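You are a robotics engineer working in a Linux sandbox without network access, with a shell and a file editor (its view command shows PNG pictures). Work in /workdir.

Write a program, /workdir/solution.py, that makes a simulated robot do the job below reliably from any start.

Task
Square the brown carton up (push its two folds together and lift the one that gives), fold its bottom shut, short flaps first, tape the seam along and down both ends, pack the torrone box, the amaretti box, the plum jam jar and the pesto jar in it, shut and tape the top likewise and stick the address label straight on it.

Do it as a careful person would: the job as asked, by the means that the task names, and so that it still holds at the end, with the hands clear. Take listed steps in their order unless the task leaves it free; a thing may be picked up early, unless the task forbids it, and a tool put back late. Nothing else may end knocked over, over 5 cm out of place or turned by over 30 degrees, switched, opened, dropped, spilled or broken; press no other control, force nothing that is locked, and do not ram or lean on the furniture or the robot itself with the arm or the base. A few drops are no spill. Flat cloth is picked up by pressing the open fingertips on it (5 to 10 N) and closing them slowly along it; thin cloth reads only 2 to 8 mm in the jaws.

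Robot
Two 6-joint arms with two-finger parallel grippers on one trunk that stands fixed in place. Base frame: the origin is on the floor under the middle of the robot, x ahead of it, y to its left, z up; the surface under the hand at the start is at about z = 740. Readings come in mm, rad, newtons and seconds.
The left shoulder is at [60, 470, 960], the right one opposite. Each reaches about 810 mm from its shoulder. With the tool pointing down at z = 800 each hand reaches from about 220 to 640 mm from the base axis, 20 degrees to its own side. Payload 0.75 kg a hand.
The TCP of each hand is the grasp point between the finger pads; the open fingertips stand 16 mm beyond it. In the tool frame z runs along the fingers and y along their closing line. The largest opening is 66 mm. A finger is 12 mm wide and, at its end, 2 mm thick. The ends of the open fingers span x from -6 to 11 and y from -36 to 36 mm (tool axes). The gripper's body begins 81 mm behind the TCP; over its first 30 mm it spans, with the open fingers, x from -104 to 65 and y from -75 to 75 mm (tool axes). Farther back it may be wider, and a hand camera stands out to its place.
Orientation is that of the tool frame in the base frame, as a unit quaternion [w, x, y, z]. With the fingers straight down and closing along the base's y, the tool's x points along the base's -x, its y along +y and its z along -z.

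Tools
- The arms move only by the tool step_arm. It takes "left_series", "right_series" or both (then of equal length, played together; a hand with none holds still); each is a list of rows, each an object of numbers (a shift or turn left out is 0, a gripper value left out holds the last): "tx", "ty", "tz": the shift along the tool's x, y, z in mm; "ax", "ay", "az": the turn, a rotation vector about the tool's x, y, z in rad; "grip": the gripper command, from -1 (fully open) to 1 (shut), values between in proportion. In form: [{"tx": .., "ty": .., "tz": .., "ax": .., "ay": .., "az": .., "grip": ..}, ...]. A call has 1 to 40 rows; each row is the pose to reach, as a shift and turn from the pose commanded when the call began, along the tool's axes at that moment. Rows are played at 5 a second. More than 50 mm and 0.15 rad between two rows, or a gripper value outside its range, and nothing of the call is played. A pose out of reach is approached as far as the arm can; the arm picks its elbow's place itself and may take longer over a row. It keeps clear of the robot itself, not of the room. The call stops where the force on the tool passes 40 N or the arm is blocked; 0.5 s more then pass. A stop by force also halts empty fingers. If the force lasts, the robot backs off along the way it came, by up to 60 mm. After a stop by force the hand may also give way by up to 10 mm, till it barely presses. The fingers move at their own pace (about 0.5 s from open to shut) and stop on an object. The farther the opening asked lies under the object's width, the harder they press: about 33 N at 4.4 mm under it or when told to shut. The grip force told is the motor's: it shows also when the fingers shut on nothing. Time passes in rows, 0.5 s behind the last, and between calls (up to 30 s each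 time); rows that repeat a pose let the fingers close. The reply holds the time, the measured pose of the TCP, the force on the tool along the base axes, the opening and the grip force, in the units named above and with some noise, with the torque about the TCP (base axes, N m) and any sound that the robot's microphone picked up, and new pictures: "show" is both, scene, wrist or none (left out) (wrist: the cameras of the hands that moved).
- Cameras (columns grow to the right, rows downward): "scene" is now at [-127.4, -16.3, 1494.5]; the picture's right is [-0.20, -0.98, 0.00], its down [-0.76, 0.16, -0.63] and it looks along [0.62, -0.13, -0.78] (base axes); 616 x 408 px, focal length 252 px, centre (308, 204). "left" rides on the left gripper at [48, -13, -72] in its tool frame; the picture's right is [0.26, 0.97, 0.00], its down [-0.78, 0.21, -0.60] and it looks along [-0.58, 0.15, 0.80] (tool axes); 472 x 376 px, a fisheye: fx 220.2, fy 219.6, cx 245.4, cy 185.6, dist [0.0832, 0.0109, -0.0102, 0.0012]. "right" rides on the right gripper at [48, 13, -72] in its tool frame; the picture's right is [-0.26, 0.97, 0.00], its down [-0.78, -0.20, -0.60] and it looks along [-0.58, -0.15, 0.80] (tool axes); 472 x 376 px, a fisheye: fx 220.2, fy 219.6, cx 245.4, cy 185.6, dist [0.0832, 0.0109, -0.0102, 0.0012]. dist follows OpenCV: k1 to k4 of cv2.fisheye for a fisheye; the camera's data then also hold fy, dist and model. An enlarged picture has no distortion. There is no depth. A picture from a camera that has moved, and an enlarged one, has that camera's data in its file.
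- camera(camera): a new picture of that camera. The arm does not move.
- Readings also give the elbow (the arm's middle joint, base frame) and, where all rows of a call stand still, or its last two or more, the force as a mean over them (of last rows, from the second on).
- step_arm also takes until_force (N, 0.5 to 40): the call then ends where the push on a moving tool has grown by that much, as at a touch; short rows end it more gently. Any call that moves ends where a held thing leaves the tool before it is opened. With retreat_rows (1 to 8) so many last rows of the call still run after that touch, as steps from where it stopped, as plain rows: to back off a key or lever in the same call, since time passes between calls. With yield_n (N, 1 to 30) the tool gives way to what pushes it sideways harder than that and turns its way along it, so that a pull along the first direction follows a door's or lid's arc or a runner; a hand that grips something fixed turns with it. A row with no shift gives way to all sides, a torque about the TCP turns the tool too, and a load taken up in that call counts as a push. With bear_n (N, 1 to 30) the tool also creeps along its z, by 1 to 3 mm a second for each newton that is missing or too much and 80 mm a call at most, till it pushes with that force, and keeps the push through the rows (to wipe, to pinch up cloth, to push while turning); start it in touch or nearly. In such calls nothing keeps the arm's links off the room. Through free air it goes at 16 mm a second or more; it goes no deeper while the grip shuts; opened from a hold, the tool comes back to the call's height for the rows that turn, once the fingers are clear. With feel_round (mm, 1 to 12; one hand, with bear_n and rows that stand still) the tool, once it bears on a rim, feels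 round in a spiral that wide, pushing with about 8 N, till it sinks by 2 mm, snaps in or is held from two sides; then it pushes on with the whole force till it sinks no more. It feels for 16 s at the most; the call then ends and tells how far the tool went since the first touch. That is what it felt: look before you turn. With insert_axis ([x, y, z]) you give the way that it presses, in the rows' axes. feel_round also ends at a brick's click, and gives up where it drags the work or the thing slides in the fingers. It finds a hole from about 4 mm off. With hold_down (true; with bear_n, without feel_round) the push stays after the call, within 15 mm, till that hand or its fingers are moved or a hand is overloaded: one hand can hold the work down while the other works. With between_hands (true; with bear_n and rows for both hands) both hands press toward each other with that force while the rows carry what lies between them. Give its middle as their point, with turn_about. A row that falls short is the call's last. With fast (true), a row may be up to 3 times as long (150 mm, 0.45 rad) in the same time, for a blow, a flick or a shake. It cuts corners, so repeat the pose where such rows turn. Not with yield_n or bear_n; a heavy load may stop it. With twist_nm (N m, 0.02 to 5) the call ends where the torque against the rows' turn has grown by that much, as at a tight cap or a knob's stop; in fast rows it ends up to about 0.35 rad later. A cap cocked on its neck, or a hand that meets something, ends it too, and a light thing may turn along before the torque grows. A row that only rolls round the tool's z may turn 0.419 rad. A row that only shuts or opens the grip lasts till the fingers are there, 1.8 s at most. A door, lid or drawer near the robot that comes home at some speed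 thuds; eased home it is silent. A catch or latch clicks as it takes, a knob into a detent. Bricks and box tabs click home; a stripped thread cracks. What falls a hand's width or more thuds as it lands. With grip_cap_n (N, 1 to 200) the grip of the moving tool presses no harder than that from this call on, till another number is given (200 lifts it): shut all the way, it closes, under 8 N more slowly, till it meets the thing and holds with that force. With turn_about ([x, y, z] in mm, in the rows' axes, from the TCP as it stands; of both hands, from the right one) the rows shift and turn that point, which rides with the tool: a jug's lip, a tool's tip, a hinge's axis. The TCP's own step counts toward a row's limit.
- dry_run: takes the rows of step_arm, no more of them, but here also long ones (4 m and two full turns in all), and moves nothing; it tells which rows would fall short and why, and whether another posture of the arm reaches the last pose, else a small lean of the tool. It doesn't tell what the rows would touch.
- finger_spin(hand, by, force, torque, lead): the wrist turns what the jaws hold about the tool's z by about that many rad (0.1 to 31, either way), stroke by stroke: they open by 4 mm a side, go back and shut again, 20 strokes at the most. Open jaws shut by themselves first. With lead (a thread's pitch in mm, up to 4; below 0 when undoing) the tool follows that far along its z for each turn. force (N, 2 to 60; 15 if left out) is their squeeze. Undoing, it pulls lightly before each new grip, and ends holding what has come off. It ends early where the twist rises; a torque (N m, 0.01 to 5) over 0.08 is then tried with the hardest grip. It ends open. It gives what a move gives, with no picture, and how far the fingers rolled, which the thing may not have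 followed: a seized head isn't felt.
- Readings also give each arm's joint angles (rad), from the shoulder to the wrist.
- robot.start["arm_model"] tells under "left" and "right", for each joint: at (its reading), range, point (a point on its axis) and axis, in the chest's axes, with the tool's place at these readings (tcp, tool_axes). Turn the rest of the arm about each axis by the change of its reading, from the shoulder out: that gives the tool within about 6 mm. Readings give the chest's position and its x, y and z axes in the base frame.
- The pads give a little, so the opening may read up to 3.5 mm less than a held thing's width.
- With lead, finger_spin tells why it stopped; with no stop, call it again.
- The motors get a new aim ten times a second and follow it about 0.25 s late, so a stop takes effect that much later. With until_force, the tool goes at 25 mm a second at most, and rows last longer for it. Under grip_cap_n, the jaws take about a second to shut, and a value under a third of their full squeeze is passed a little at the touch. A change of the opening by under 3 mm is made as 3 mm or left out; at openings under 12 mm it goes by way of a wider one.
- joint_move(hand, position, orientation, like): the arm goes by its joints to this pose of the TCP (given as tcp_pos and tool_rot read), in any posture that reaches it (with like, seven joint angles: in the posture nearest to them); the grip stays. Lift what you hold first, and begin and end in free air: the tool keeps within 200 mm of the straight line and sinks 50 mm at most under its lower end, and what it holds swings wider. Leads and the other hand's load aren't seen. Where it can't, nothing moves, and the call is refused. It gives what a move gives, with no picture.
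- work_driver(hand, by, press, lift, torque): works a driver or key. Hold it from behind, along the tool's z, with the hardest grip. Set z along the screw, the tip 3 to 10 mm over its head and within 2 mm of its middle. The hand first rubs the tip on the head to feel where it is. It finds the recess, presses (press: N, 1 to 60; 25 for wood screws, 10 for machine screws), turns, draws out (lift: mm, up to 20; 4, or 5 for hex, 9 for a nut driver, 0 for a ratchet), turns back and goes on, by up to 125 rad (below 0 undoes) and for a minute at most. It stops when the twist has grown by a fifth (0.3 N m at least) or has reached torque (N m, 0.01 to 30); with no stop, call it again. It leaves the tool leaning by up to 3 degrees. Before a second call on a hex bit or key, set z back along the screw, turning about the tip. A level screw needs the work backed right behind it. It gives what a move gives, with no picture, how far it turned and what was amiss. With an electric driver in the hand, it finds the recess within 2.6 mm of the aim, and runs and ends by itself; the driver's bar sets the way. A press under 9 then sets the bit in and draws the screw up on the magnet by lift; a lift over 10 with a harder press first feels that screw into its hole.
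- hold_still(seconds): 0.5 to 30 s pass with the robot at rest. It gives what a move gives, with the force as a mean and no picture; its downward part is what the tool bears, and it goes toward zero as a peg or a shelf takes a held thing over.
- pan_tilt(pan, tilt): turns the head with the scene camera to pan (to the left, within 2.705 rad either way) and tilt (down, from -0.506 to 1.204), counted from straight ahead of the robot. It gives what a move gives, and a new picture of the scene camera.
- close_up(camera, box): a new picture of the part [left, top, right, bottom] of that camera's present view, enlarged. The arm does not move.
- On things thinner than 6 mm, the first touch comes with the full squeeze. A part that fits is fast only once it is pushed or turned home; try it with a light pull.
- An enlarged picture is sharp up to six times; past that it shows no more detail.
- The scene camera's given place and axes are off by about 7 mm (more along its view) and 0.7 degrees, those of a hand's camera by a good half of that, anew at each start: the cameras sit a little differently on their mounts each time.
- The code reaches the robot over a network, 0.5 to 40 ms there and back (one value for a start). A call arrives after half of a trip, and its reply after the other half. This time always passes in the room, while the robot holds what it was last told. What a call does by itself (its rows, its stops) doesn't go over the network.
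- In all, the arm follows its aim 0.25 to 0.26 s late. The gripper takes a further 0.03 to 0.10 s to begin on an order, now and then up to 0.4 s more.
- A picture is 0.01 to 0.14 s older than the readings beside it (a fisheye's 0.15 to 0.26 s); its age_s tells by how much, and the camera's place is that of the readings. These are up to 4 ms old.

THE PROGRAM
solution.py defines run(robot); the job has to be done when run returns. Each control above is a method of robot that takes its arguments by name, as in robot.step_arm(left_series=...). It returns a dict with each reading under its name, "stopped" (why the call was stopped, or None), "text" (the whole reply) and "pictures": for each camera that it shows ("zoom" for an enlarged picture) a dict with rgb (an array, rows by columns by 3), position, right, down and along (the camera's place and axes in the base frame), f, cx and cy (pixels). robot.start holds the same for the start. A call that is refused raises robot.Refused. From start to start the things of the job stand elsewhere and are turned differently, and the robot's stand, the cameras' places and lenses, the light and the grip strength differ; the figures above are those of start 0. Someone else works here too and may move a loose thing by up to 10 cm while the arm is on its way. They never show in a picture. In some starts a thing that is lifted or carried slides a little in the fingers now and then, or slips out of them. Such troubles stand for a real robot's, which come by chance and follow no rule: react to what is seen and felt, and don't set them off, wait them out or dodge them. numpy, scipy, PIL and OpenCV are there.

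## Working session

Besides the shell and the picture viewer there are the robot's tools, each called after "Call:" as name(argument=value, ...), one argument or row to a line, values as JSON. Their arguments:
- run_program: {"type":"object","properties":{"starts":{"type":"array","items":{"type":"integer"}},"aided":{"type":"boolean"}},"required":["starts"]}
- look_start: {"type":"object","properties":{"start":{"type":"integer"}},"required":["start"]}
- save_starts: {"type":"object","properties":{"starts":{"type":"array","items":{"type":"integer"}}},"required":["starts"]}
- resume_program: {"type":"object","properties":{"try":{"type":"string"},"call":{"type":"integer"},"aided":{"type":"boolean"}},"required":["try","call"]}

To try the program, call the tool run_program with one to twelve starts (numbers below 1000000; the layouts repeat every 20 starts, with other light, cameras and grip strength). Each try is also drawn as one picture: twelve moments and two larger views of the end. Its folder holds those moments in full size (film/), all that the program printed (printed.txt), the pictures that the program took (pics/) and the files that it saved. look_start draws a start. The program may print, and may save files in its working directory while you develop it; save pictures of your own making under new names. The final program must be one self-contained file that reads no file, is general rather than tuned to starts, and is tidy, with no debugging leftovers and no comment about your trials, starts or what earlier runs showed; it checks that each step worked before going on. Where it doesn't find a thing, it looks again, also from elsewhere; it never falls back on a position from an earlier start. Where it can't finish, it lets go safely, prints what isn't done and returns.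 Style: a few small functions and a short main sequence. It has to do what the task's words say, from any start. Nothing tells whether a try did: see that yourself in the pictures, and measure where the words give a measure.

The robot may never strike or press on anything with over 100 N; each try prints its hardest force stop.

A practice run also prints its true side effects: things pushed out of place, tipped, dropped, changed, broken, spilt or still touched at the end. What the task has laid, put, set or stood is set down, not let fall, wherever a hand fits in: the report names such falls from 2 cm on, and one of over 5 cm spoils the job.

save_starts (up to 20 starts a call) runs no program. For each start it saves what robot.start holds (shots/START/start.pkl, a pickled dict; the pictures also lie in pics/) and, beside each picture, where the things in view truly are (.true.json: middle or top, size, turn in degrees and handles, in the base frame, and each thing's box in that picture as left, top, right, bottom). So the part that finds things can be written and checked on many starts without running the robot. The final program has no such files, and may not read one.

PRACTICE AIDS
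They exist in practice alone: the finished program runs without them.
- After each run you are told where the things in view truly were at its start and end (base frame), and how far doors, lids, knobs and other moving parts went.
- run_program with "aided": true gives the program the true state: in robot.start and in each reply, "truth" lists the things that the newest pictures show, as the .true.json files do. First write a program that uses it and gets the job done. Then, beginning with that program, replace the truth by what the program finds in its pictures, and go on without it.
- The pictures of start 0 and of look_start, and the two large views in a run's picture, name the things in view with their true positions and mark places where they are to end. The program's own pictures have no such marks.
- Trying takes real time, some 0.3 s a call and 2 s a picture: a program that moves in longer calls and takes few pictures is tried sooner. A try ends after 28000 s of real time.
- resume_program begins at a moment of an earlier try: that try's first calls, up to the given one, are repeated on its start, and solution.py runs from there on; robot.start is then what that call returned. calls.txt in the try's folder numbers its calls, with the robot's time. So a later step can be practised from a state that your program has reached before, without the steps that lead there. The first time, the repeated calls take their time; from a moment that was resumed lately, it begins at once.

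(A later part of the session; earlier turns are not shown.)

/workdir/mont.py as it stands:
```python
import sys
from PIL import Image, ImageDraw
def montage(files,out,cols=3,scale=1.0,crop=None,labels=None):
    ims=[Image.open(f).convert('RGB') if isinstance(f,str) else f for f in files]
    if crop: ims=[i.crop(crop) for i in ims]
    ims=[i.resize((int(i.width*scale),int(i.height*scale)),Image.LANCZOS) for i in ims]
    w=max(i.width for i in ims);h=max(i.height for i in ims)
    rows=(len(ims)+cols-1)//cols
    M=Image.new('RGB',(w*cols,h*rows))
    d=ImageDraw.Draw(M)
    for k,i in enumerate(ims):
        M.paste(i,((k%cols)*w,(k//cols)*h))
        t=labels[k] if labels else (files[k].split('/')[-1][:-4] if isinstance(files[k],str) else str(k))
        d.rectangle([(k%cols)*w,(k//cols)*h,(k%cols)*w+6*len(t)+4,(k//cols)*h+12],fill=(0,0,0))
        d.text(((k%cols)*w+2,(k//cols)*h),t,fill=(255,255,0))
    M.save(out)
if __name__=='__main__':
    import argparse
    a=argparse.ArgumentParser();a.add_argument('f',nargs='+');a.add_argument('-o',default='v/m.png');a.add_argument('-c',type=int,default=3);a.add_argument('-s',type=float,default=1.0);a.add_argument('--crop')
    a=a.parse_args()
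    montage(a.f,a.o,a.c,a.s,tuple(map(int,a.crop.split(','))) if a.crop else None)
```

View /workdir/v/m.png

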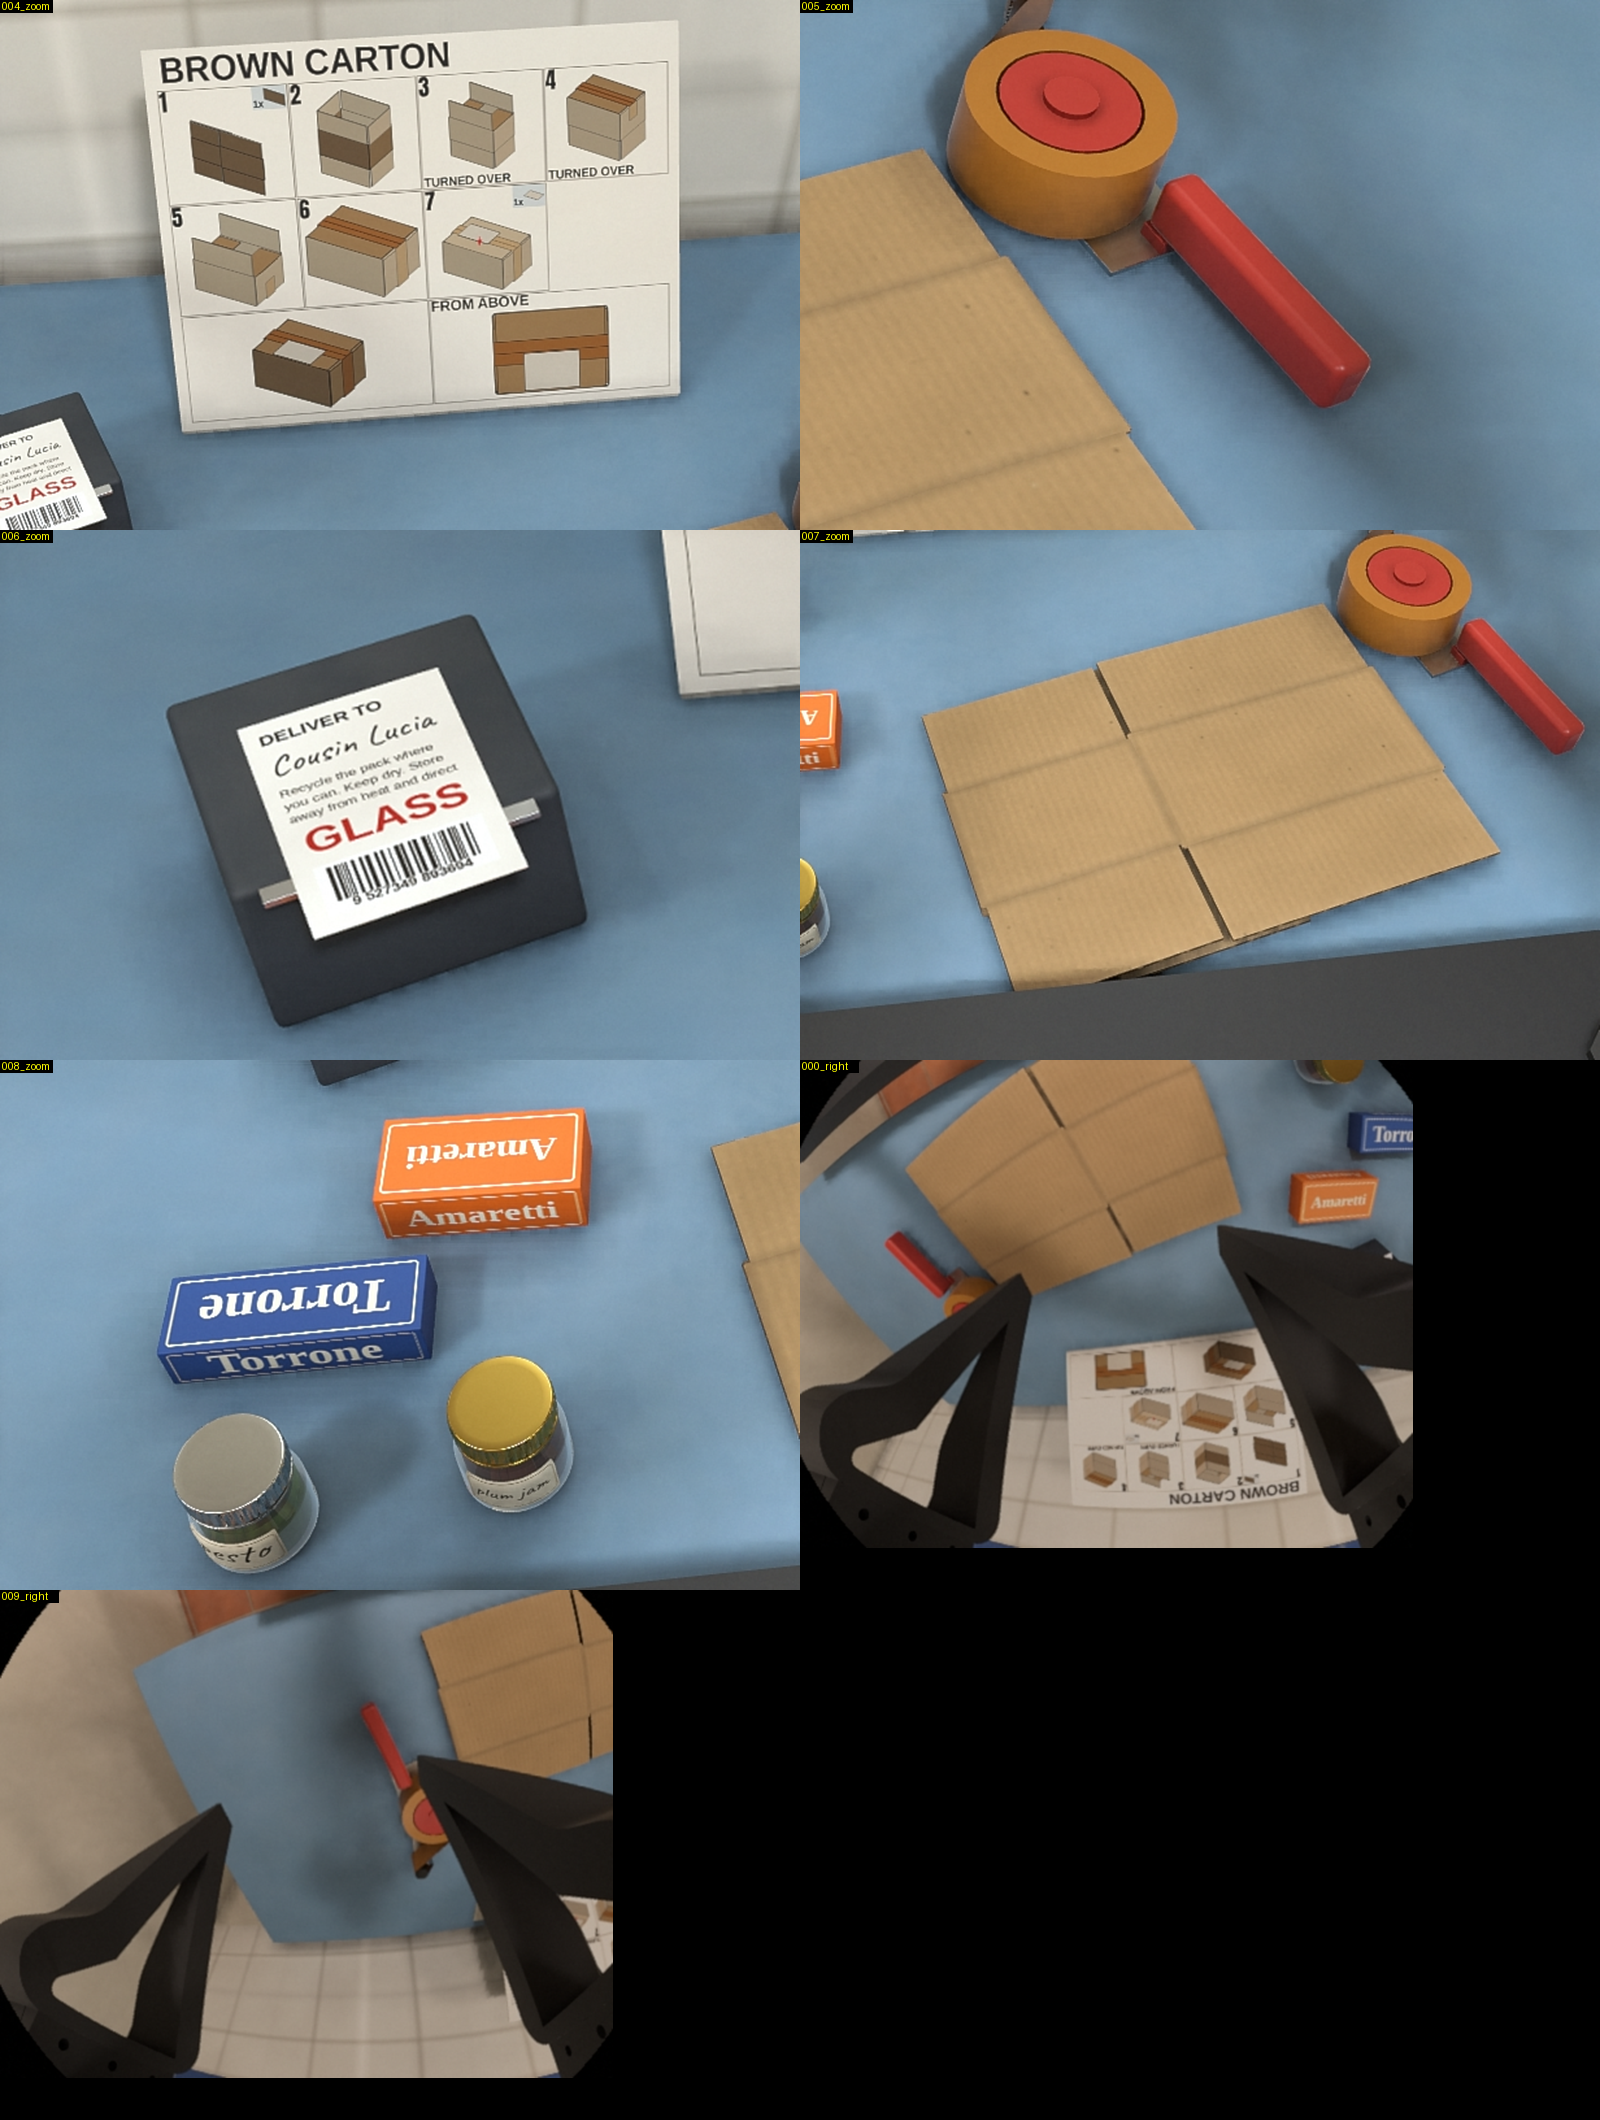

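```bash
cd /workdir; cat > solution.py <<'E'
import numpy as np, os, sys, json
def run(robot):
    r=robot.joint_move(hand='right',position=[250,-620,1100],orientation=[0,0,1,0])
    r=robot.joint_move(hand='left',position=[330,420,1100],orientation=[0,0,1,0])
    r=robot.pan_tilt(pan=-0.1,tilt=0.7)
    p=r['pictures']['scene']
    def box(c,h):
        d=np.array(c)-p['position']; z=d@p['along']
        u=p['cx']+p['f']*(d@p['right'])/z; v=p['cy']+p['f']*(d@p['down'])/z
        return [int(u-h*1.5),int(v-h),int(u+h*1.5),int(v+h)]
    for c,h in [([740,-10,930],17),([760,-130,930],17),([720,-10,860],17),([740,-130,860],17),([690,-20,790],17),([715,-150,790],17),([600,-420,770],22)]:
        z=robot.close_up(camera='scene',box=box(c,h))
    r=robot.joint_move(hand='right',position=[600,-430,950],orientation=[0,0,1,0])
    r=robot.camera(camera='right')
    robot.close_up(camera='right',box=[130,20,370,210])
    r=robot.joint_move(hand='right',position=[620,-420,860],orientation=[0,0,1,0])
    r=robot.camera(camera='right')
    robot.close_up(camera='right',box=[130,20,370,210])
E
```

```text
(no output)
```

Call:
run_program(
  starts=[0],
)

```text
start 0: the program ran to its end; ended at 8 s after 16 calls; force stops 0; side effects: none; picture: runs/003_start0/film.png
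truly, at the start (base frame, mm): brown carton middle [357.0, -122.0, 742.0], turned -78.0 degrees; torrone box middle [370.0, 230.0, 755.0], turned 90.0 degrees; brown carton inside top [309.0, -133.0, 823.0], turned -78.0 degrees; amaretti box middle [451.0, 140.0, 758.0], turned 88.0 degrees; plum jam jar middle [285.0, 119.0, 770.0], turned -88.0 degrees; pesto jar middle [268.0, 240.0, 770.0], turned -101.0 degrees; address label middle [580.0, 196.0, 815.0], turned -70.0 degrees; brown carton left wall middle [350.0, -88.0, 748.0], turned to 2.0 degrees (shut 90.0, open 0.0); brown carton left bottom flap middle [260.0, -107.0, 748.0], turned to 0.0 degrees (shut 90.0, open 0.0); brown carton left top flap middle [440.0, -68.0, 748.0], turned to 0.0 degrees (shut 90.0, open 0.0); brown carton front bottom flap middle [263.0, -143.0, 742.0], turned to 0.0 degrees (shut 90.0, open 0.0); brown carton front top flap middle [451.0, -101.0, 742.0], turned to 0.0 degrees (shut 90.0, open 0.0); brown carton back wall middle [392.0, -278.0, 751.0], turned to 178.0 degrees (shut 90.0, open 0.0); brown carton back bottom flap middle [297.0, -299.0, 751.0], turned to 0.0 degrees (shut 90.0, open 0.0); brown carton back top flap middle [486.0, -258.0, 751.0], turned to 0.0 degrees (shut 90.0, open 0.0); label feeder middle [604.0, 205.0, 777.0], turned -70.0 degrees
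truly, at the end (base frame, mm): brown carton middle [357.0, -122.0, 742.0], turned -78.0 degrees; torrone box middle [370.0, 230.0, 755.0], turned 90.0 degrees; brown carton inside top [309.0, -133.0, 823.0], turned -78.0 degrees; amaretti box middle [451.0, 140.0, 758.0], turned 88.0 degrees; plum jam jar middle [285.0, 119.0, 770.0], turned -88.0 degrees; pesto jar middle [268.0, 240.0, 770.0], turned -101.0 degrees; address label middle [580.0, 196.0, 815.0], turned -70.0 degrees; red tape gun middle [505.0, -445.0, 769.0], turned 16.0 degrees; brown carton right top flap middle [489.0, -293.0, 745.0], turned to -0.0 degrees (shut 90.0, open 0.0); brown carton back top flap middle [486.0, -258.0, 751.0], turned to 0.0 degrees (shut 90.0, open 0.0); brown carton back wall middle [392.0, -278.0, 751.0], turned to 178.0 degrees (shut 90.0, open 0.0); leaflet middle [795.0, -111.0, 873.0], turned -90.0 degrees; brown carton back bottom flap middle [297.0, -299.0, 751.0], turned to 0.0 degrees (shut 90.0, open 0.0); brown carton front top flap middle [451.0, -101.0, 742.0], turned to 0.0 degrees (shut 90.0, open 0.0); brown carton left top flap middle [440.0, -68.0, 748.0], turned to 0.0 degrees (shut 90.0, open 0.0); brown carton left wall middle [350.0, -88.0, 748.0], turned to 2.0 degrees (shut 90.0, open 0.0)
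truly, parts that move: brown carton left wall turns from 90 (shut) to 0 (open) degrees: 2 at the start, 2 to 2 on the way, 2 at the end; brown carton left bottom flap turns from 90 (shut) to 0 (open) degrees: 0 at the start, 0 to 0 on the way, 0 at the end; brown carton left top flap turns from 90 (shut) to 0 (open) degrees: 0 at the start, 0 to 0 on the way, 0 at the end; brown carton front bottom flap turns from 90 (shut) to 0 (open) degrees: 0 at the start, 0 to 0 on the way, 0 at the end; brown carton front top flap turns from 90 (shut) to 0 (open) degrees: 0 at the start, 0 to 0 on the way, 0 at the end; brown carton back wall turns from 90 (shut) to 0 (open) degrees: 178 at the start, 178 to 178 on the way, 178 at the end; brown carton back bottom flap turns from 90 (shut) to 0 (open) degrees: 0 at the start, 0 to 0 on the way, 0 at the end; brown carton back top flap turns from 90 (shut) to 0 (open) degrees: 0 at the start, 0 to 0 on the way, 0 at the end
```

```bash
cd /workdir; R=runs/003_start0; ls $R/pics/*.png | tr '\n' ' '; python3 mont.py $R/pics/00[4-9]_zoom.png -c 2 -s 1.0 -o v/a.png;  python3 mont.py $R/pics/010_zoom.png $R/pics/01[2-9]*.png $R/film/11*.png -c 3 -s 1.0 -o v/b.png
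```

```text
runs/003_start0/pics/000_left.png runs/003_start0/pics/000_right.png runs/003_start0/pics/000_scene.png runs/003_start0/pics/003_scene.png runs/003_start0/pics/004_zoom.png runs/003_start0/pics/005_zoom.png runs/003_start0/pics/006_zoom.png runs/003_start0/pics/007_zoom.png runs/003_start0/pics/008_zoom.png runs/003_start0/pics/009_zoom.png runs/003_start0/pics/010_zoom.png runs/003_start0/pics/012_right.png runs/003_start0/pics/013_zoom.png runs/003_start0/pics/015_right.png runs/003_start0/pics/016_zoom.png 
```

View /workdir/v/a.png

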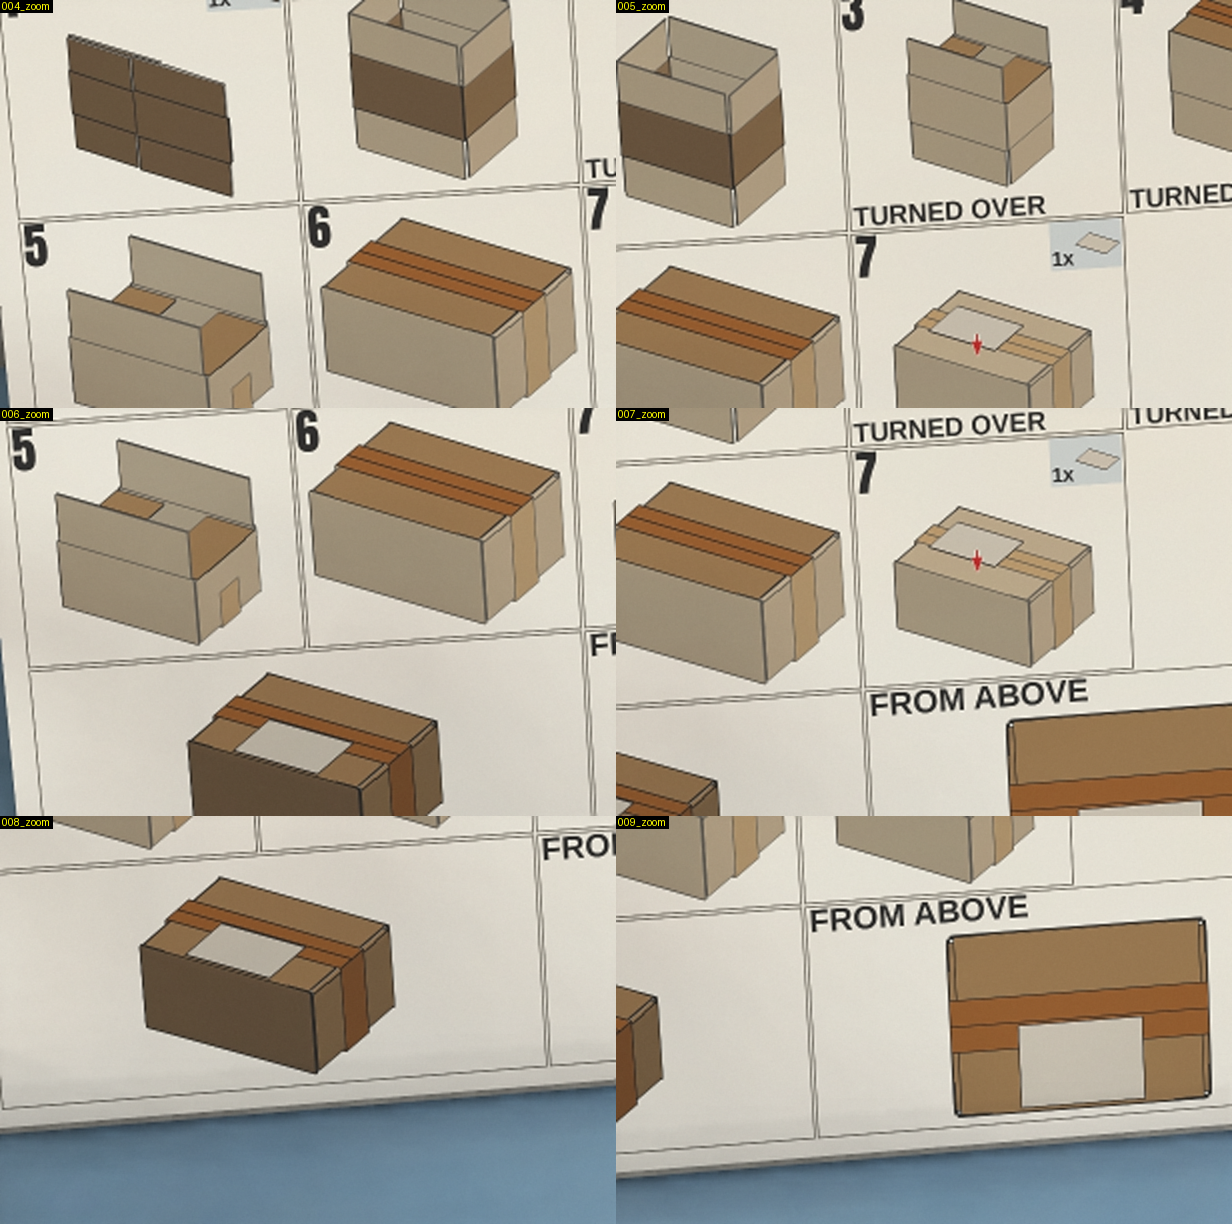

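View /workdir/v/b.png

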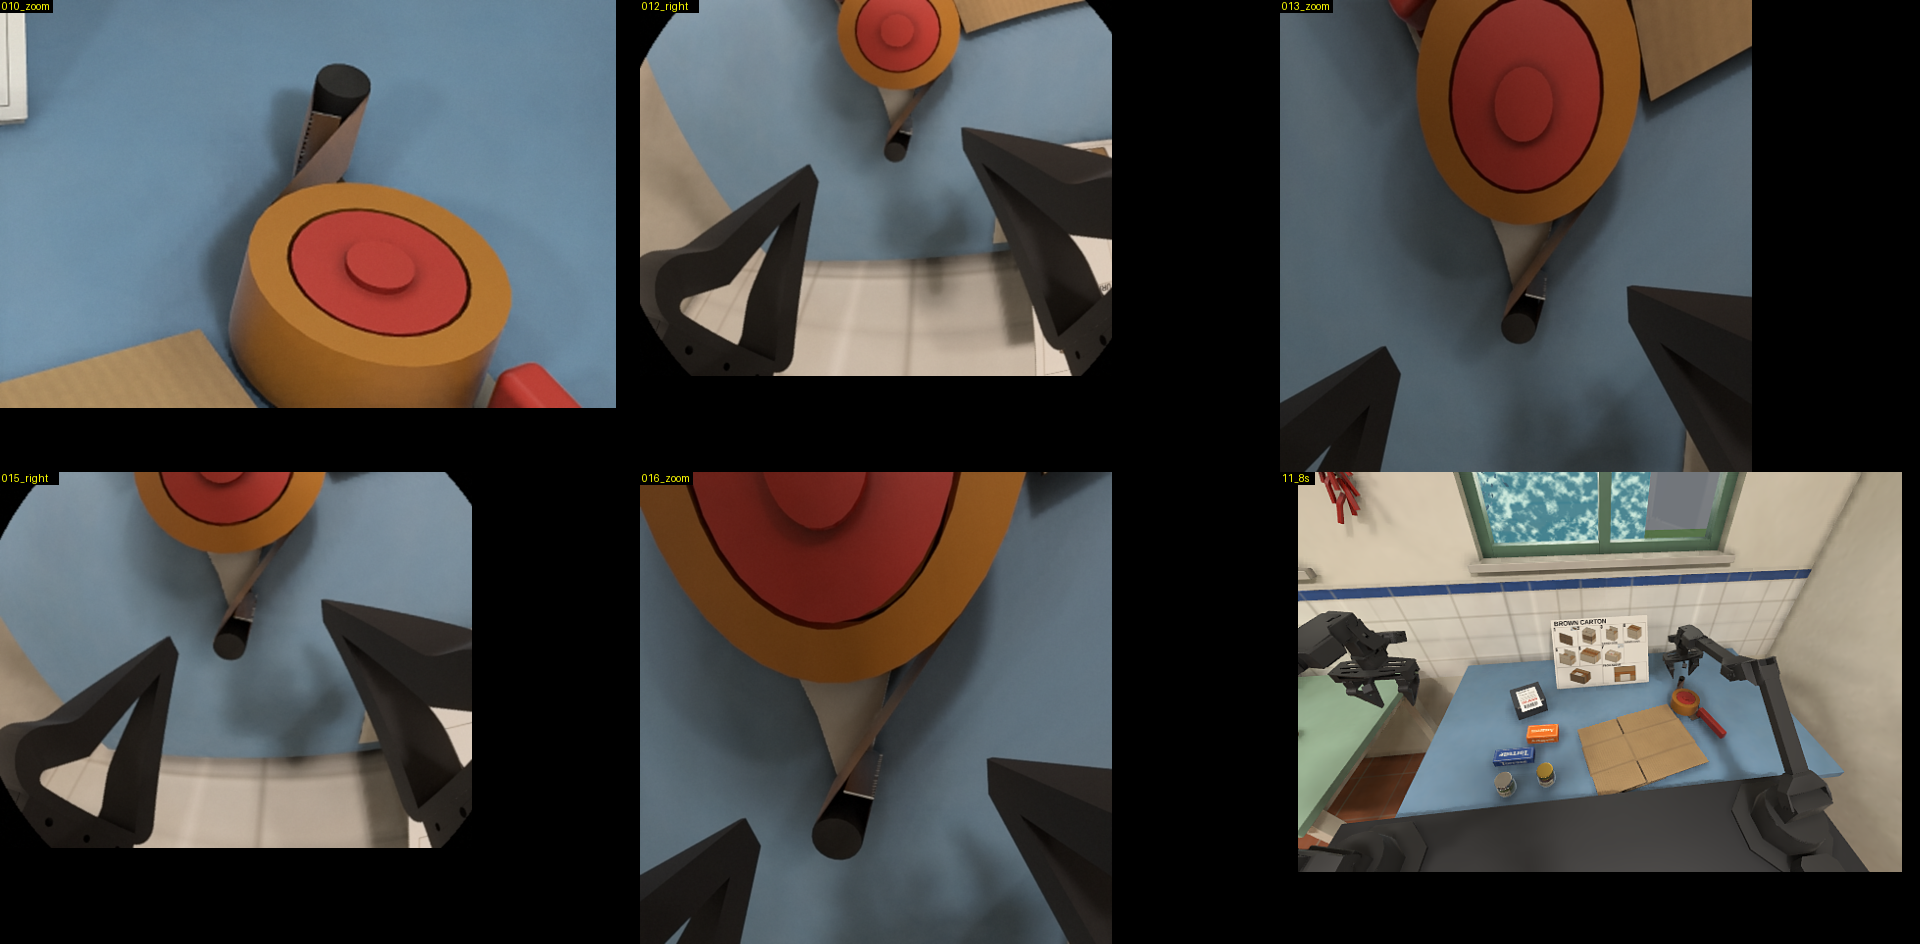

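View /workdir/runs/003_start0/film.png

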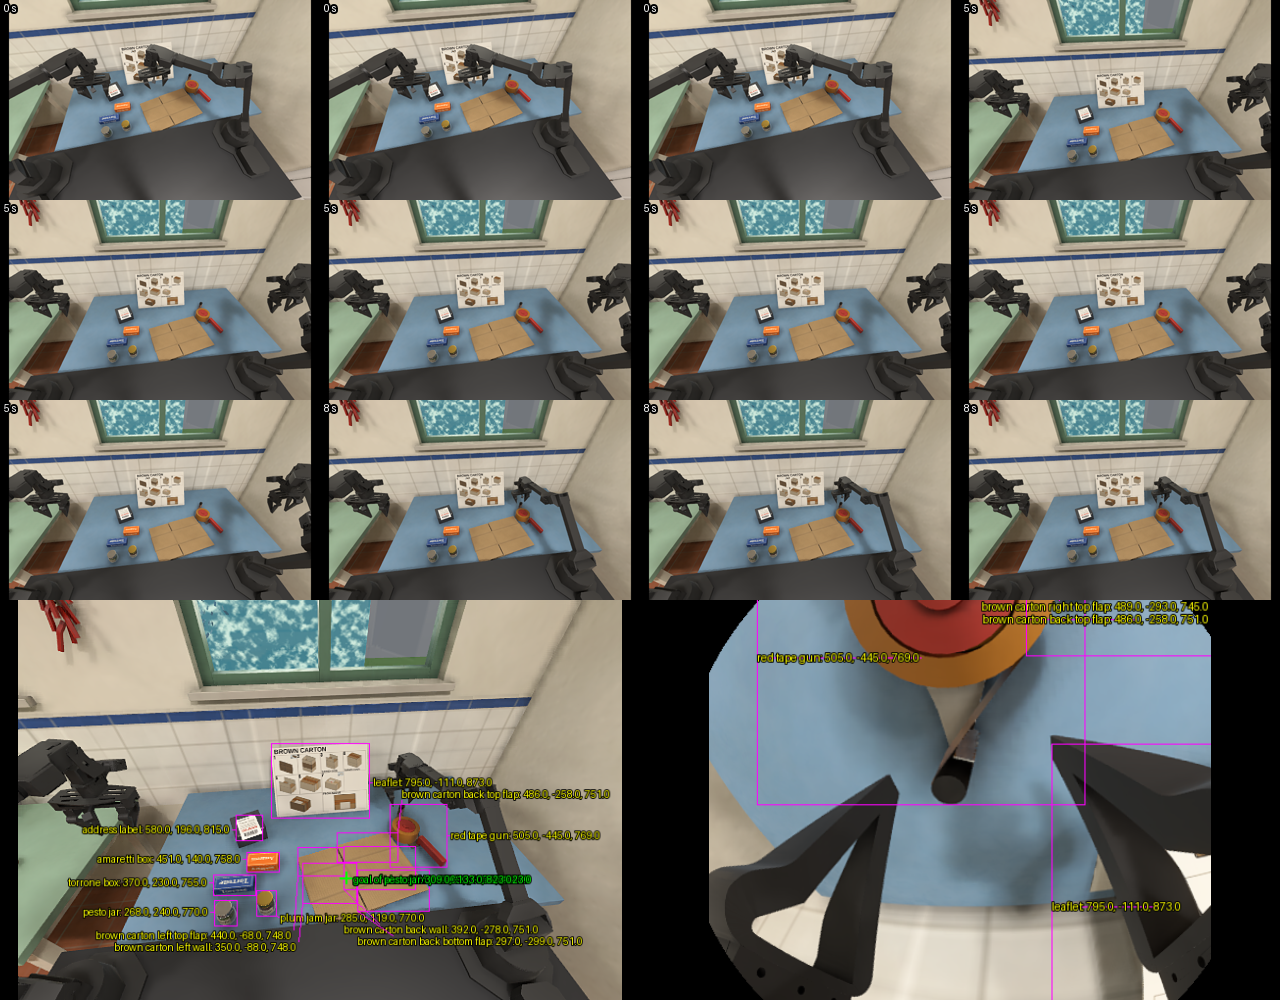

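```bash
mkdir -p /workdir/dev; cd /workdir
cat > dev/base.py <<'E'
import numpy as np, cv2, time
from scipy.spatial.transform import Rotation as Rot
np.set_printoptions(precision=1,suppress=True,linewidth=200)
A=lambda *x: np.array(x[0] if len(x)==1 else x,float)
def unit(v): v=np.asarray(v,float); return v/np.linalg.norm(v)
def q2R(q): return Rot.from_quat([q[1],q[2],q[3],q[0]]).as_matrix()
def R2q(R): x,y,z,w=Rot.from_matrix(R).as_quat(); return [float(w),float(x),float(y),float(z)]
def rv(v): return Rot.from_rotvec(v).as_matrix()
def lg(R): return Rot.from_matrix(R).as_rotvec()
def Rz(d): return rv([0,0,np.radians(d)])
def Rx(d): return rv([np.radians(d),0,0])
def Ry(d): return rv([0,np.radians(d),0])
def frame(z,y):
    z=unit(z); y=np.asarray(y,float); y=unit(y-z*(y@z)); return np.c_[np.cross(y,z),y,z]
DOWN=frame([0,0,-1],[0,1,0])
class Kin:
    def __init__(s,m,chest=(0,0,960)):
        k=[0,1,3,4,5,6]
        s.at=A(m['at'])[k]; s.rng=A(m['range'])[k]; s.pt=A(m['point'])[k]+A(chest); s.ax=np.array([unit(m['axis'][i]) for i in k])
        s.tcp=A(m['tcp'])+A(chest); s.R0=Rot.from_matrix(A(m['tool_axes']).T).as_matrix()
    def fk(s,q,full=False):
        R=np.eye(3);t=np.zeros(3);P=[];X=[]
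        for i in range(6):
            p=R@s.pt[i]+t;a=R@s.ax[i];P.append(p);X.append(a)
            Q=cv2.Rodrigues(a*(q[i]-s.at[i]))[0];R=Q@R;t=Q@(t-p)+p
        p=R@s.tcp+t
        if full: return p,R@s.R0,np.array(P),np.array(X)
        return p,R@s.R0
    def ik(s,p,R,q,n=60):
        q=np.array(q,float)
        for _ in range(n):
            a,B,P,X=s.fk(q,True)
            e=np.r_[p-a,200*cv2.Rodrigues(R@B.T)[0].ravel()]
            if np.linalg.norm(e)<0.05: break
            J=np.r_[np.cross(X,a-P).T,200*X.T]
            d=np.linalg.solve(J.T@J+25*np.eye(6),J.T@e)
            d*=min(1,0.4/np.abs(d).max())
            q=np.clip(q+d,s.rng[:,0],s.rng[:,1])
        return q,np.linalg.norm(e)
def proj(p,X):
    d=np.asarray(X,float)-p['position']; x,y,z=d@p['right'],d@p['down'],d@p['along']
    if p.get('model')=='fisheye':
        r=np.hypot(x,y)+1e-9; t=np.arctan2(r,z); k=p['dist']; td=t*(1+k[0]*t**2+k[1]*t**4+k[2]*t**6+k[3]*t**8)
        return np.stack([p['cx']+p['f']*td*x/r,p['cy']+p['fy']*td*y/r],-1)
    return np.stack([p['cx']+p['f']*x/z,p['cy']+p.get('fy',p['f'])*y/z],-1)
E
cat > solution.py <<'E'
import sys; sys.path.insert(0,'/workdir/dev')
from base import *
def run(robot):
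    t0=time.time()
    r=robot.joint_move(hand='left',position=[330,420,1100],orientation=[0,0,1,0])
    r=robot.pan_tilt(pan=0,tilt=0.7)
    p=r['pictures']['scene']
    def zoom(c,h):
        u,v=proj(p,c); return robot.close_up(camera='scene',box=[int(u-h*1.5),int(v-h),int(u+h*1.5),int(v+h)])
    for R in [frame([0,1,0],[1,0,0]),frame([0,1,0],[0.75,0,-0.65]),frame([0,1,0],[0.65,0,0.75])]:
        r=robot.joint_move(hand='right',position=[330,50,1080],orientation=R2q(R))
        print(r['right_tcp_pos'],np.degrees(lg(q2R(r['right_tool_rot'])@R.T)),r['right_joint angles'],time.time()-t0)
        z=zoom([330,-40,1080],62)
    r=robot.step_arm(right_series=[{'grip':1}]*4)
    print(r['text'])
    zoom([330,-10,1080],40)
    r=robot.joint_move(hand='right',position=[350,-200,900],orientation=[0,0,1,0])
    cmd=A(350,-200,900)
    print(r['text'])
    for d in [(0,0,0),(40,0,0),(40,0,0),(-5,0,0),(-5,0,0),(-5,0,0),(0,40,0),(0,-5,0),(0,-5,0),(0,-5,0),(0,0,40),(0,0,-5),(0,0,-5),(0,0,-5),(0,0,-40),(0,0,5),(0,0,5),(0,0,5)]:
        t=DOWN.T@A(d); cmd+=d
        r=robot.step_arm(right_series=[{'tx':t[0],'ty':t[1],'tz':t[2]}])
        print(d,A(r['right_tcp_pos'])-cmd,np.degrees(lg(q2R(r['right_tool_rot'])@DOWN.T)),r['right_wrist_force'],r['time'],round(time.time()-t0,1))
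    r=robot.hold_still(seconds=3)
    print(A(r['right_tcp_pos'])-cmd,np.degrees(lg(q2R(r['right_tool_rot'])@DOWN.T)),r['right_wrist_force'],r['time'],round(time.time()-t0,1))
    r=robot.dry_run(right_series=[{'tx':-500}]); print(r)
    r=robot.step_arm(right_series=[{'tx':-10}]*40); print(r.keys(),round(time.time()-t0,1))
E
```

```text
(no output)
```

Call:
run_program(
  starts=[4],
  aided=true,
)

```text
start 4: the program ran to its end; ended at 39 s after 32 calls; force stops 0; side effects: none; picture: runs/004_start4/film.png
truly, at the start (base frame, mm): brown carton middle [345.0, -70.0, 742.0], turned -90.0 degrees; torrone box middle [310.0, 145.0, 755.0], turned -89.0 degrees; brown carton inside top [295.0, -70.0, 823.0], turned -90.0 degrees; amaretti box middle [393.0, 140.0, 758.0], turned -89.0 degrees; plum jam jar middle [227.0, 105.0, 770.0], turned -90.0 degrees; pesto jar middle [364.0, 256.0, 770.0], turned -9.0 degrees; address label middle [505.0, 140.0, 815.0], turned -90.0 degrees; brown carton left wall middle [345.0, -35.0, 748.0], turned to 2.0 degrees (shut 90.0, open 0.0); brown carton back wall middle [345.0, -230.0, 751.0], turned to 178.0 degrees (shut 90.0, open 0.0); brown carton front bottom flap middle [249.0, -70.0, 742.0], turned to 0.0 degrees (shut 90.0, open 0.0); brown carton left bottom flap middle [253.0, -35.0, 748.0], turned to 0.0 degrees (shut 90.0, open 0.0); brown carton back bottom flap middle [249.0, -230.0, 751.0], turned to 0.0 degrees (shut 90.0, open 0.0); brown carton front top flap middle [441.0, -70.0, 742.0], turned to 0.0 degrees (shut 90.0, open 0.0); brown carton left top flap middle [437.0, -35.0, 748.0], turned to 0.0 degrees (shut 90.0, open 0.0); brown carton back top flap middle [441.0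, -230.0, 751.0], turned to 0.0 degrees (shut 90.0, open 0.0); label feeder middle [531.0, 140.0, 777.0], turned -90.0 degrees
truly, at the end (base frame, mm): brown carton middle [345.0, -70.0, 742.0], turned -90.0 degrees; torrone box middle [310.0, 145.0, 755.0], turned -89.0 degrees; brown carton inside top [295.0, -70.0, 823.0], turned -90.0 degrees; amaretti box middle [393.0, 140.0, 758.0], turned -89.0 degrees; plum jam jar middle [227.0, 105.0, 770.0], turned -90.0 degrees; pesto jar middle [364.0, 256.0, 770.0], turned -9.0 degrees; address label middle [505.0, 140.0, 815.0], turned -90.0 degrees; brown carton back top flap middle [441.0, -230.0, 751.0], turned to 0.0 degrees (shut 90.0, open 0.0); brown carton back wall middle [345.0, -230.0, 751.0], turned to 178.0 degrees (shut 90.0, open 0.0); brown carton front top flap middle [441.0, -70.0, 742.0], turned to 0.0 degrees (shut 90.0, open 0.0); brown carton left top flap middle [437.0, -35.0, 748.0], turned to 0.0 degrees (shut 90.0, open 0.0); brown carton left wall middle [345.0, -35.0, 748.0], turned to 2.0 degrees (shut 90.0, open 0.0); brown carton back bottom flap middle [249.0, -230.0, 751.0], turned to 0.0 degrees (shut 90.0, open 0.0); brown carton front bottom flap middle [249.0, -70.0, 742.0], turned to 0.0 degrees (shut 90.0, open 0.0); brown carton left bottom flap middle [253.0, -35.0, 748.0], turned to 0.0 degrees (shut 90.0, open 0.0); red tape gun middle [369.0, -446.0, 769.0], turned 10.0 degrees
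truly, parts that move: brown carton left wall turns from 90 (shut) to 0 (open) degrees: 2 at the start, 2 to 2 on the way, 2 at the end; brown carton back wall turns from 90 (shut) to 0 (open) degrees: 178 at the start, 178 to 178 on the way, 178 at the end; brown carton front bottom flap turns from 90 (shut) to 0 (open) degrees: 0 at the start, 0 to 0 on the way, 0 at the end; brown carton left bottom flap turns from 90 (shut) to 0 (open) degrees: 0 at the start, 0 to 0 on the way, 0 at the end; brown carton back bottom flap turns from 90 (shut) to 0 (open) degrees: 0 at the start, 0 to 0 on the way, 0 at the end; brown carton front top flap turns from 90 (shut) to 0 (open) degrees: 0 at the start, 0 to 0 on the way, 0 at the end; brown carton left top flap turns from 90 (shut) to 0 (open) degrees: 0 at the start, 0 to 0 on the way, 0 at the end; brown carton back top flap turns from 90 (shut) to 0 (open) degrees: 0 at the start, 0 to 0 on the way, 0 at the end
], 'yaw': -90.0, 'tilt': 0, 'foot_top_z': [814.0, 816.0]}, {'name': 'brown carton back top flap', 'centre': [441.0, -230.0, 751.0], 'handles': [[474.0, -230.0, 751.0]], 'moves': 'turns', 'axis': [0.0, 1.0, 0.0], 'pivot': [401.0, -230.0, 751.0], 'now': 0.0, 'shut_open': [90.0, 0.0]}, {'name': 'brown carton back wall', 'centre': [345.0, -230.0, 751.0], 'moves': 'turns', 'axis': [-1.0, 0.0, 0.0], 'pivot': [345.0, -345.0, 749.0], 'now': 178.0, 'shut_open': [90.0, 0.0]}, {'name': 'brown carton front top flap', 'centre': [441.0, -70.0, 742.0], 'handles': [[474.0, -70.0, 742.0]], 'moves': 'turns', 'axis': [0.0, -1.0, 0.0], 'pivot': [401.0, -70.0, 742.0], 'now': 0.0, 'shut_open': [90.0, 0.0]}, {'name': 'brown carton left top flap', 'centre': [437.0, -35.0, 748.0], 'handles': [[470.0, -35.0, 748.0]], 'moves': 'turns', 'axis':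 [0.0, 1.0, -0.03], 'pivot': [397.0, -35.0, 748.0], 'now': 0.0, 'shut_open': [90.0, 0.0]}, {'name': 'brown carton left wall', 'centre': [345.0, -35.0, 748.0], 'moves': 'turns', 'axis': [-1.0, 0.0, 0.0], 'pivot': [345.0, -115.0, 749.0], 'now': 2.0, 'shut_open': [90.0, 0.0]}, {'name': 'brown carton back bottom flap', 'centre': [249.0, -230.0, 751.0], 'handles': [[216.0, -267.0, 751.0]], 'moves': 'turns', 'axis': [0.0, -1.0, 0.0], 'pivot': [289.0, -230.0, 751.0], 'now': 0.0, 'shut_open': [90.0, 0.0]}, {'name': 'brown carton front bottom flap', 'centre': [249.0, -70.0, 742.0], 'handles': [[216.0, -33.0, 742.0]], 'moves': 'turns', 'axis': [0.0, 1.0, 0.0], 'pivot': [289.0, -70.0, 742.0], 'now': 0.0, 'shut_open': [90.0, 0.0]}, {'name': 'brown carton left bottom flap', 'centre': [253.0, -35.0, 748.0], 'handles': [[220.0, -61.0, 749.0]], 'moves': 'turns', 'axis': [0.0, -1.0, 0.03], 'pivot': [293.0, -35.0, 748.0], 'now': 0.0, 'shut_open': [90.0, 0.0]}, {'name': 'red tape gun', 'centre': [369.0, -446.0, 769.0], 'size': [307.0, 125.0, 58.0], 'yaw': 10.0, 'tilt': 0, 'foot_top_z': [740.0, 798.0], 'handles': [[280.0, -479.0, 769.0]]}], 'pictures': {}}
dict_keys(['stopped', 'text', 'time', 'left_tcp_pos', 'left_tool_rot', 'left_wrist_force', 'left_mean force', 'left_wrist_torque', 'left_gripper_width', 'left_finger_force', 'left_joint angles', 'left_elbow', 'right_tcp_pos', 'right_tool_rot', 'right_wrist_force', 'right_mean force', 'right_wrist_torque', 'right_gripper_width', 'right_finger_force', 'right_joint angles', 'right_elbow', "right joints allow a turn about the tool's z of", 'chest position', 'chest axes', 'head pan, tilt', 'truth', 'pictures']) 23.7
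```

```bash
cd /workdir; R=runs/004_start4; cut -c1-330 $R/printed.txt | grep -v -E '^(left_|chest|head)'; python3 mont.py $R/pics/*zoom.png -c 2 -s 1.2 -o v/a.png
```

```text
[327.0, 51.9, 1072.6] [-1.1 -0.   0.5] [0.876, 0.346, 0.0, 1.733, 2.072, 0.831, 0.873] 3.6934080123901367
[328.2, 51.4, 1071.5] [-0.9 -0.2  0.1] [0.874, 0.346, 0.0, 1.738, 2.084, 0.829, 1.573] 4.866114139556885
[327.8, 51.4, 1071.1] [-1.   1.   0.2] [0.874, 0.346, 0.0, 1.738, 2.08, 0.831, 0.024] 6.265428066253662
time: 10.6
right_tcp_pos: [328.3, 51.3, 1071.1]
right_tool_rot: [-0.249, 0.252, 0.667, 0.656]
right_wrist_force: [-0.4, 0.5, 2.1]
right_mean force: [-0.15, -0.46, 1.71]
right_wrist_torque: [0.06, 0.04, 0.1]
right_gripper_width: 0.0
right_finger_force: 23.5
right_joint angles: [0.874, 0.347, 0.0, 1.738, 2.084, 0.831, 0.014]
right_elbow: [161.1, -348.9, 1221.9]
right joints allow a turn about the tool's z of: [2.967, -2.967]
time: 13.7
right_tcp_pos: [346.3, -199.8, 888.4]
right_tool_rot: [-0.013, -0.003, 1.0, -0.008]
right_wrist_force: [3.4, 4.8, -1.3]
right_wrist_torque: [0.08, 0.0, 0.05]
right_gripper_width: 0.0
right_finger_force: 23.3
right_joint angles: [0.752, 0.269, 0.0, 1.806, 0.007, 1.096, 0.744]
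right_elbow: [160.0, -376.0, 1232.9]
(0, 0, 0) [ -3.7  -0.3 -11.5] [-1.1  1.5  0.3] [4.8, 3.8, -1.5] 14.4 10.1
(40, 0, 0) [-5.9 -3.2 -7.2] [-0.7  1.1 -0.5] [-4.6, -4.1, 0.3] 15.2 10.7
(40, 0, 0) [-5.  -2.5 -8.7] [-0.7  1.1 -0.5] [-5.7, -3.6, -0.9] 15.9 11.1
(-5, 0, 0) [  0.   -2.8 -10.4] [-0.8  1.3 -0.5] [3.0, 2.6, -0.2] 16.6 11.5
(-5, 0, 0) [ -0.3  -3.5 -14.4] [-1.1  1.7 -0.2] [6.6, 4.6, -0.8] 17.4 11.9
(-5, 0, 0) [ -0.3  -3.3 -14.5] [-1.1  1.7  0. ] [7.2, 4.8, -1.7] 18.1 12.4
(0, 40, 0) [-4.5 -4.6 -8.2] [-0.7  1.   0.5] [-5.1, -2.9, 0.7] 18.9 12.8
(0, -5, 0) [-3.8  0.8 -8.3] [-0.7  1.   0.3] [2.4, 2.4, 0.2] 19.6 13.2
(0, -5, 0) [ -4.1   0.8 -12.3] [-1.   1.3  0. ] [4.6, 4.1, 0.5] 20.3 13.7
(0, -5, 0) [ -3.4   0.4 -15. ] [-1.3  1.6  0. ] [6.5, 5.9, -1.4] 21.1 14.1
(0, 0, 40) [ -5.8  -1.6 -19.9] [-1.5  1.9  0. ] [-1.1, 0.7, -3.3] 21.8 14.6
(0, 0, -5) [ -4.1  -0.3 -14. ] [-1.3  1.6  0. ] [3.1, 3.6, -0.7] 22.5 15.0
(0, 0, -5) [ -3.2   0.5 -10.7] [-0.9  1.1  0. ] [3.6, 4.2, 0.2] 23.2 15.4
(0, 0, -5) [-3.   0.5 -7.9] [-0.7  1.   0. ] [3.0, 3.1, 1.8] 24.0 15.8
(0, 0, -40) [-2.7  0.7 -2.9] [-0.3  0.6  0. ] [-0.3, 0.9, 2.2] 24.7 16.2
(0, 0, 5) [-4.1 -0.3 -8.7] [-0.7  1.   0. ] [-0.8, -0.3, 0.3] 25.5 16.7
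(0, 0, 5) [ -5.8  -2.2 -13.1] [-1.1  1.6  0. ] [-3.8, -2.2, -1.8] 26.2 17.2
(0, 0, 5) [ -6.9  -3.  -17.2] [-1.5  1.9  0. ] [-0.7, -0.1, -3.3] 26.9 17.6
[ -6.2  -2.8 -16.2] [-1.4  1.8  0. ] [-1.4, 0.1, -2.5] 30.5 19.3
{'stopped': None, 'text': 'right hand would fall short: row 1 (row 1: the arm is stretched; short by 344.0 mm and 0.0 rad; no clear posture reaches the last pose from here)', 'right hand would fall short': 'row 1 (row 1: the arm is stretched; short by 344.0 mm and 0.0 rad; no clear posture reaches the last pose from here)', 'tru
dict_keys(['stopped', 'text', 'time', 'left_tcp_pos', 'left_tool_rot', 'left_wrist_force', 'left_mean force', 'left_wrist_torque', 'left_gripper_width', 'left_finger_force', 'left_joint angles', 'left_elbow', 'right_tcp_pos', 'right_tool_rot', 'right_wrist_force', 'right_mean force', 'right_wrist_torque', 'right_gripper_width', 
```

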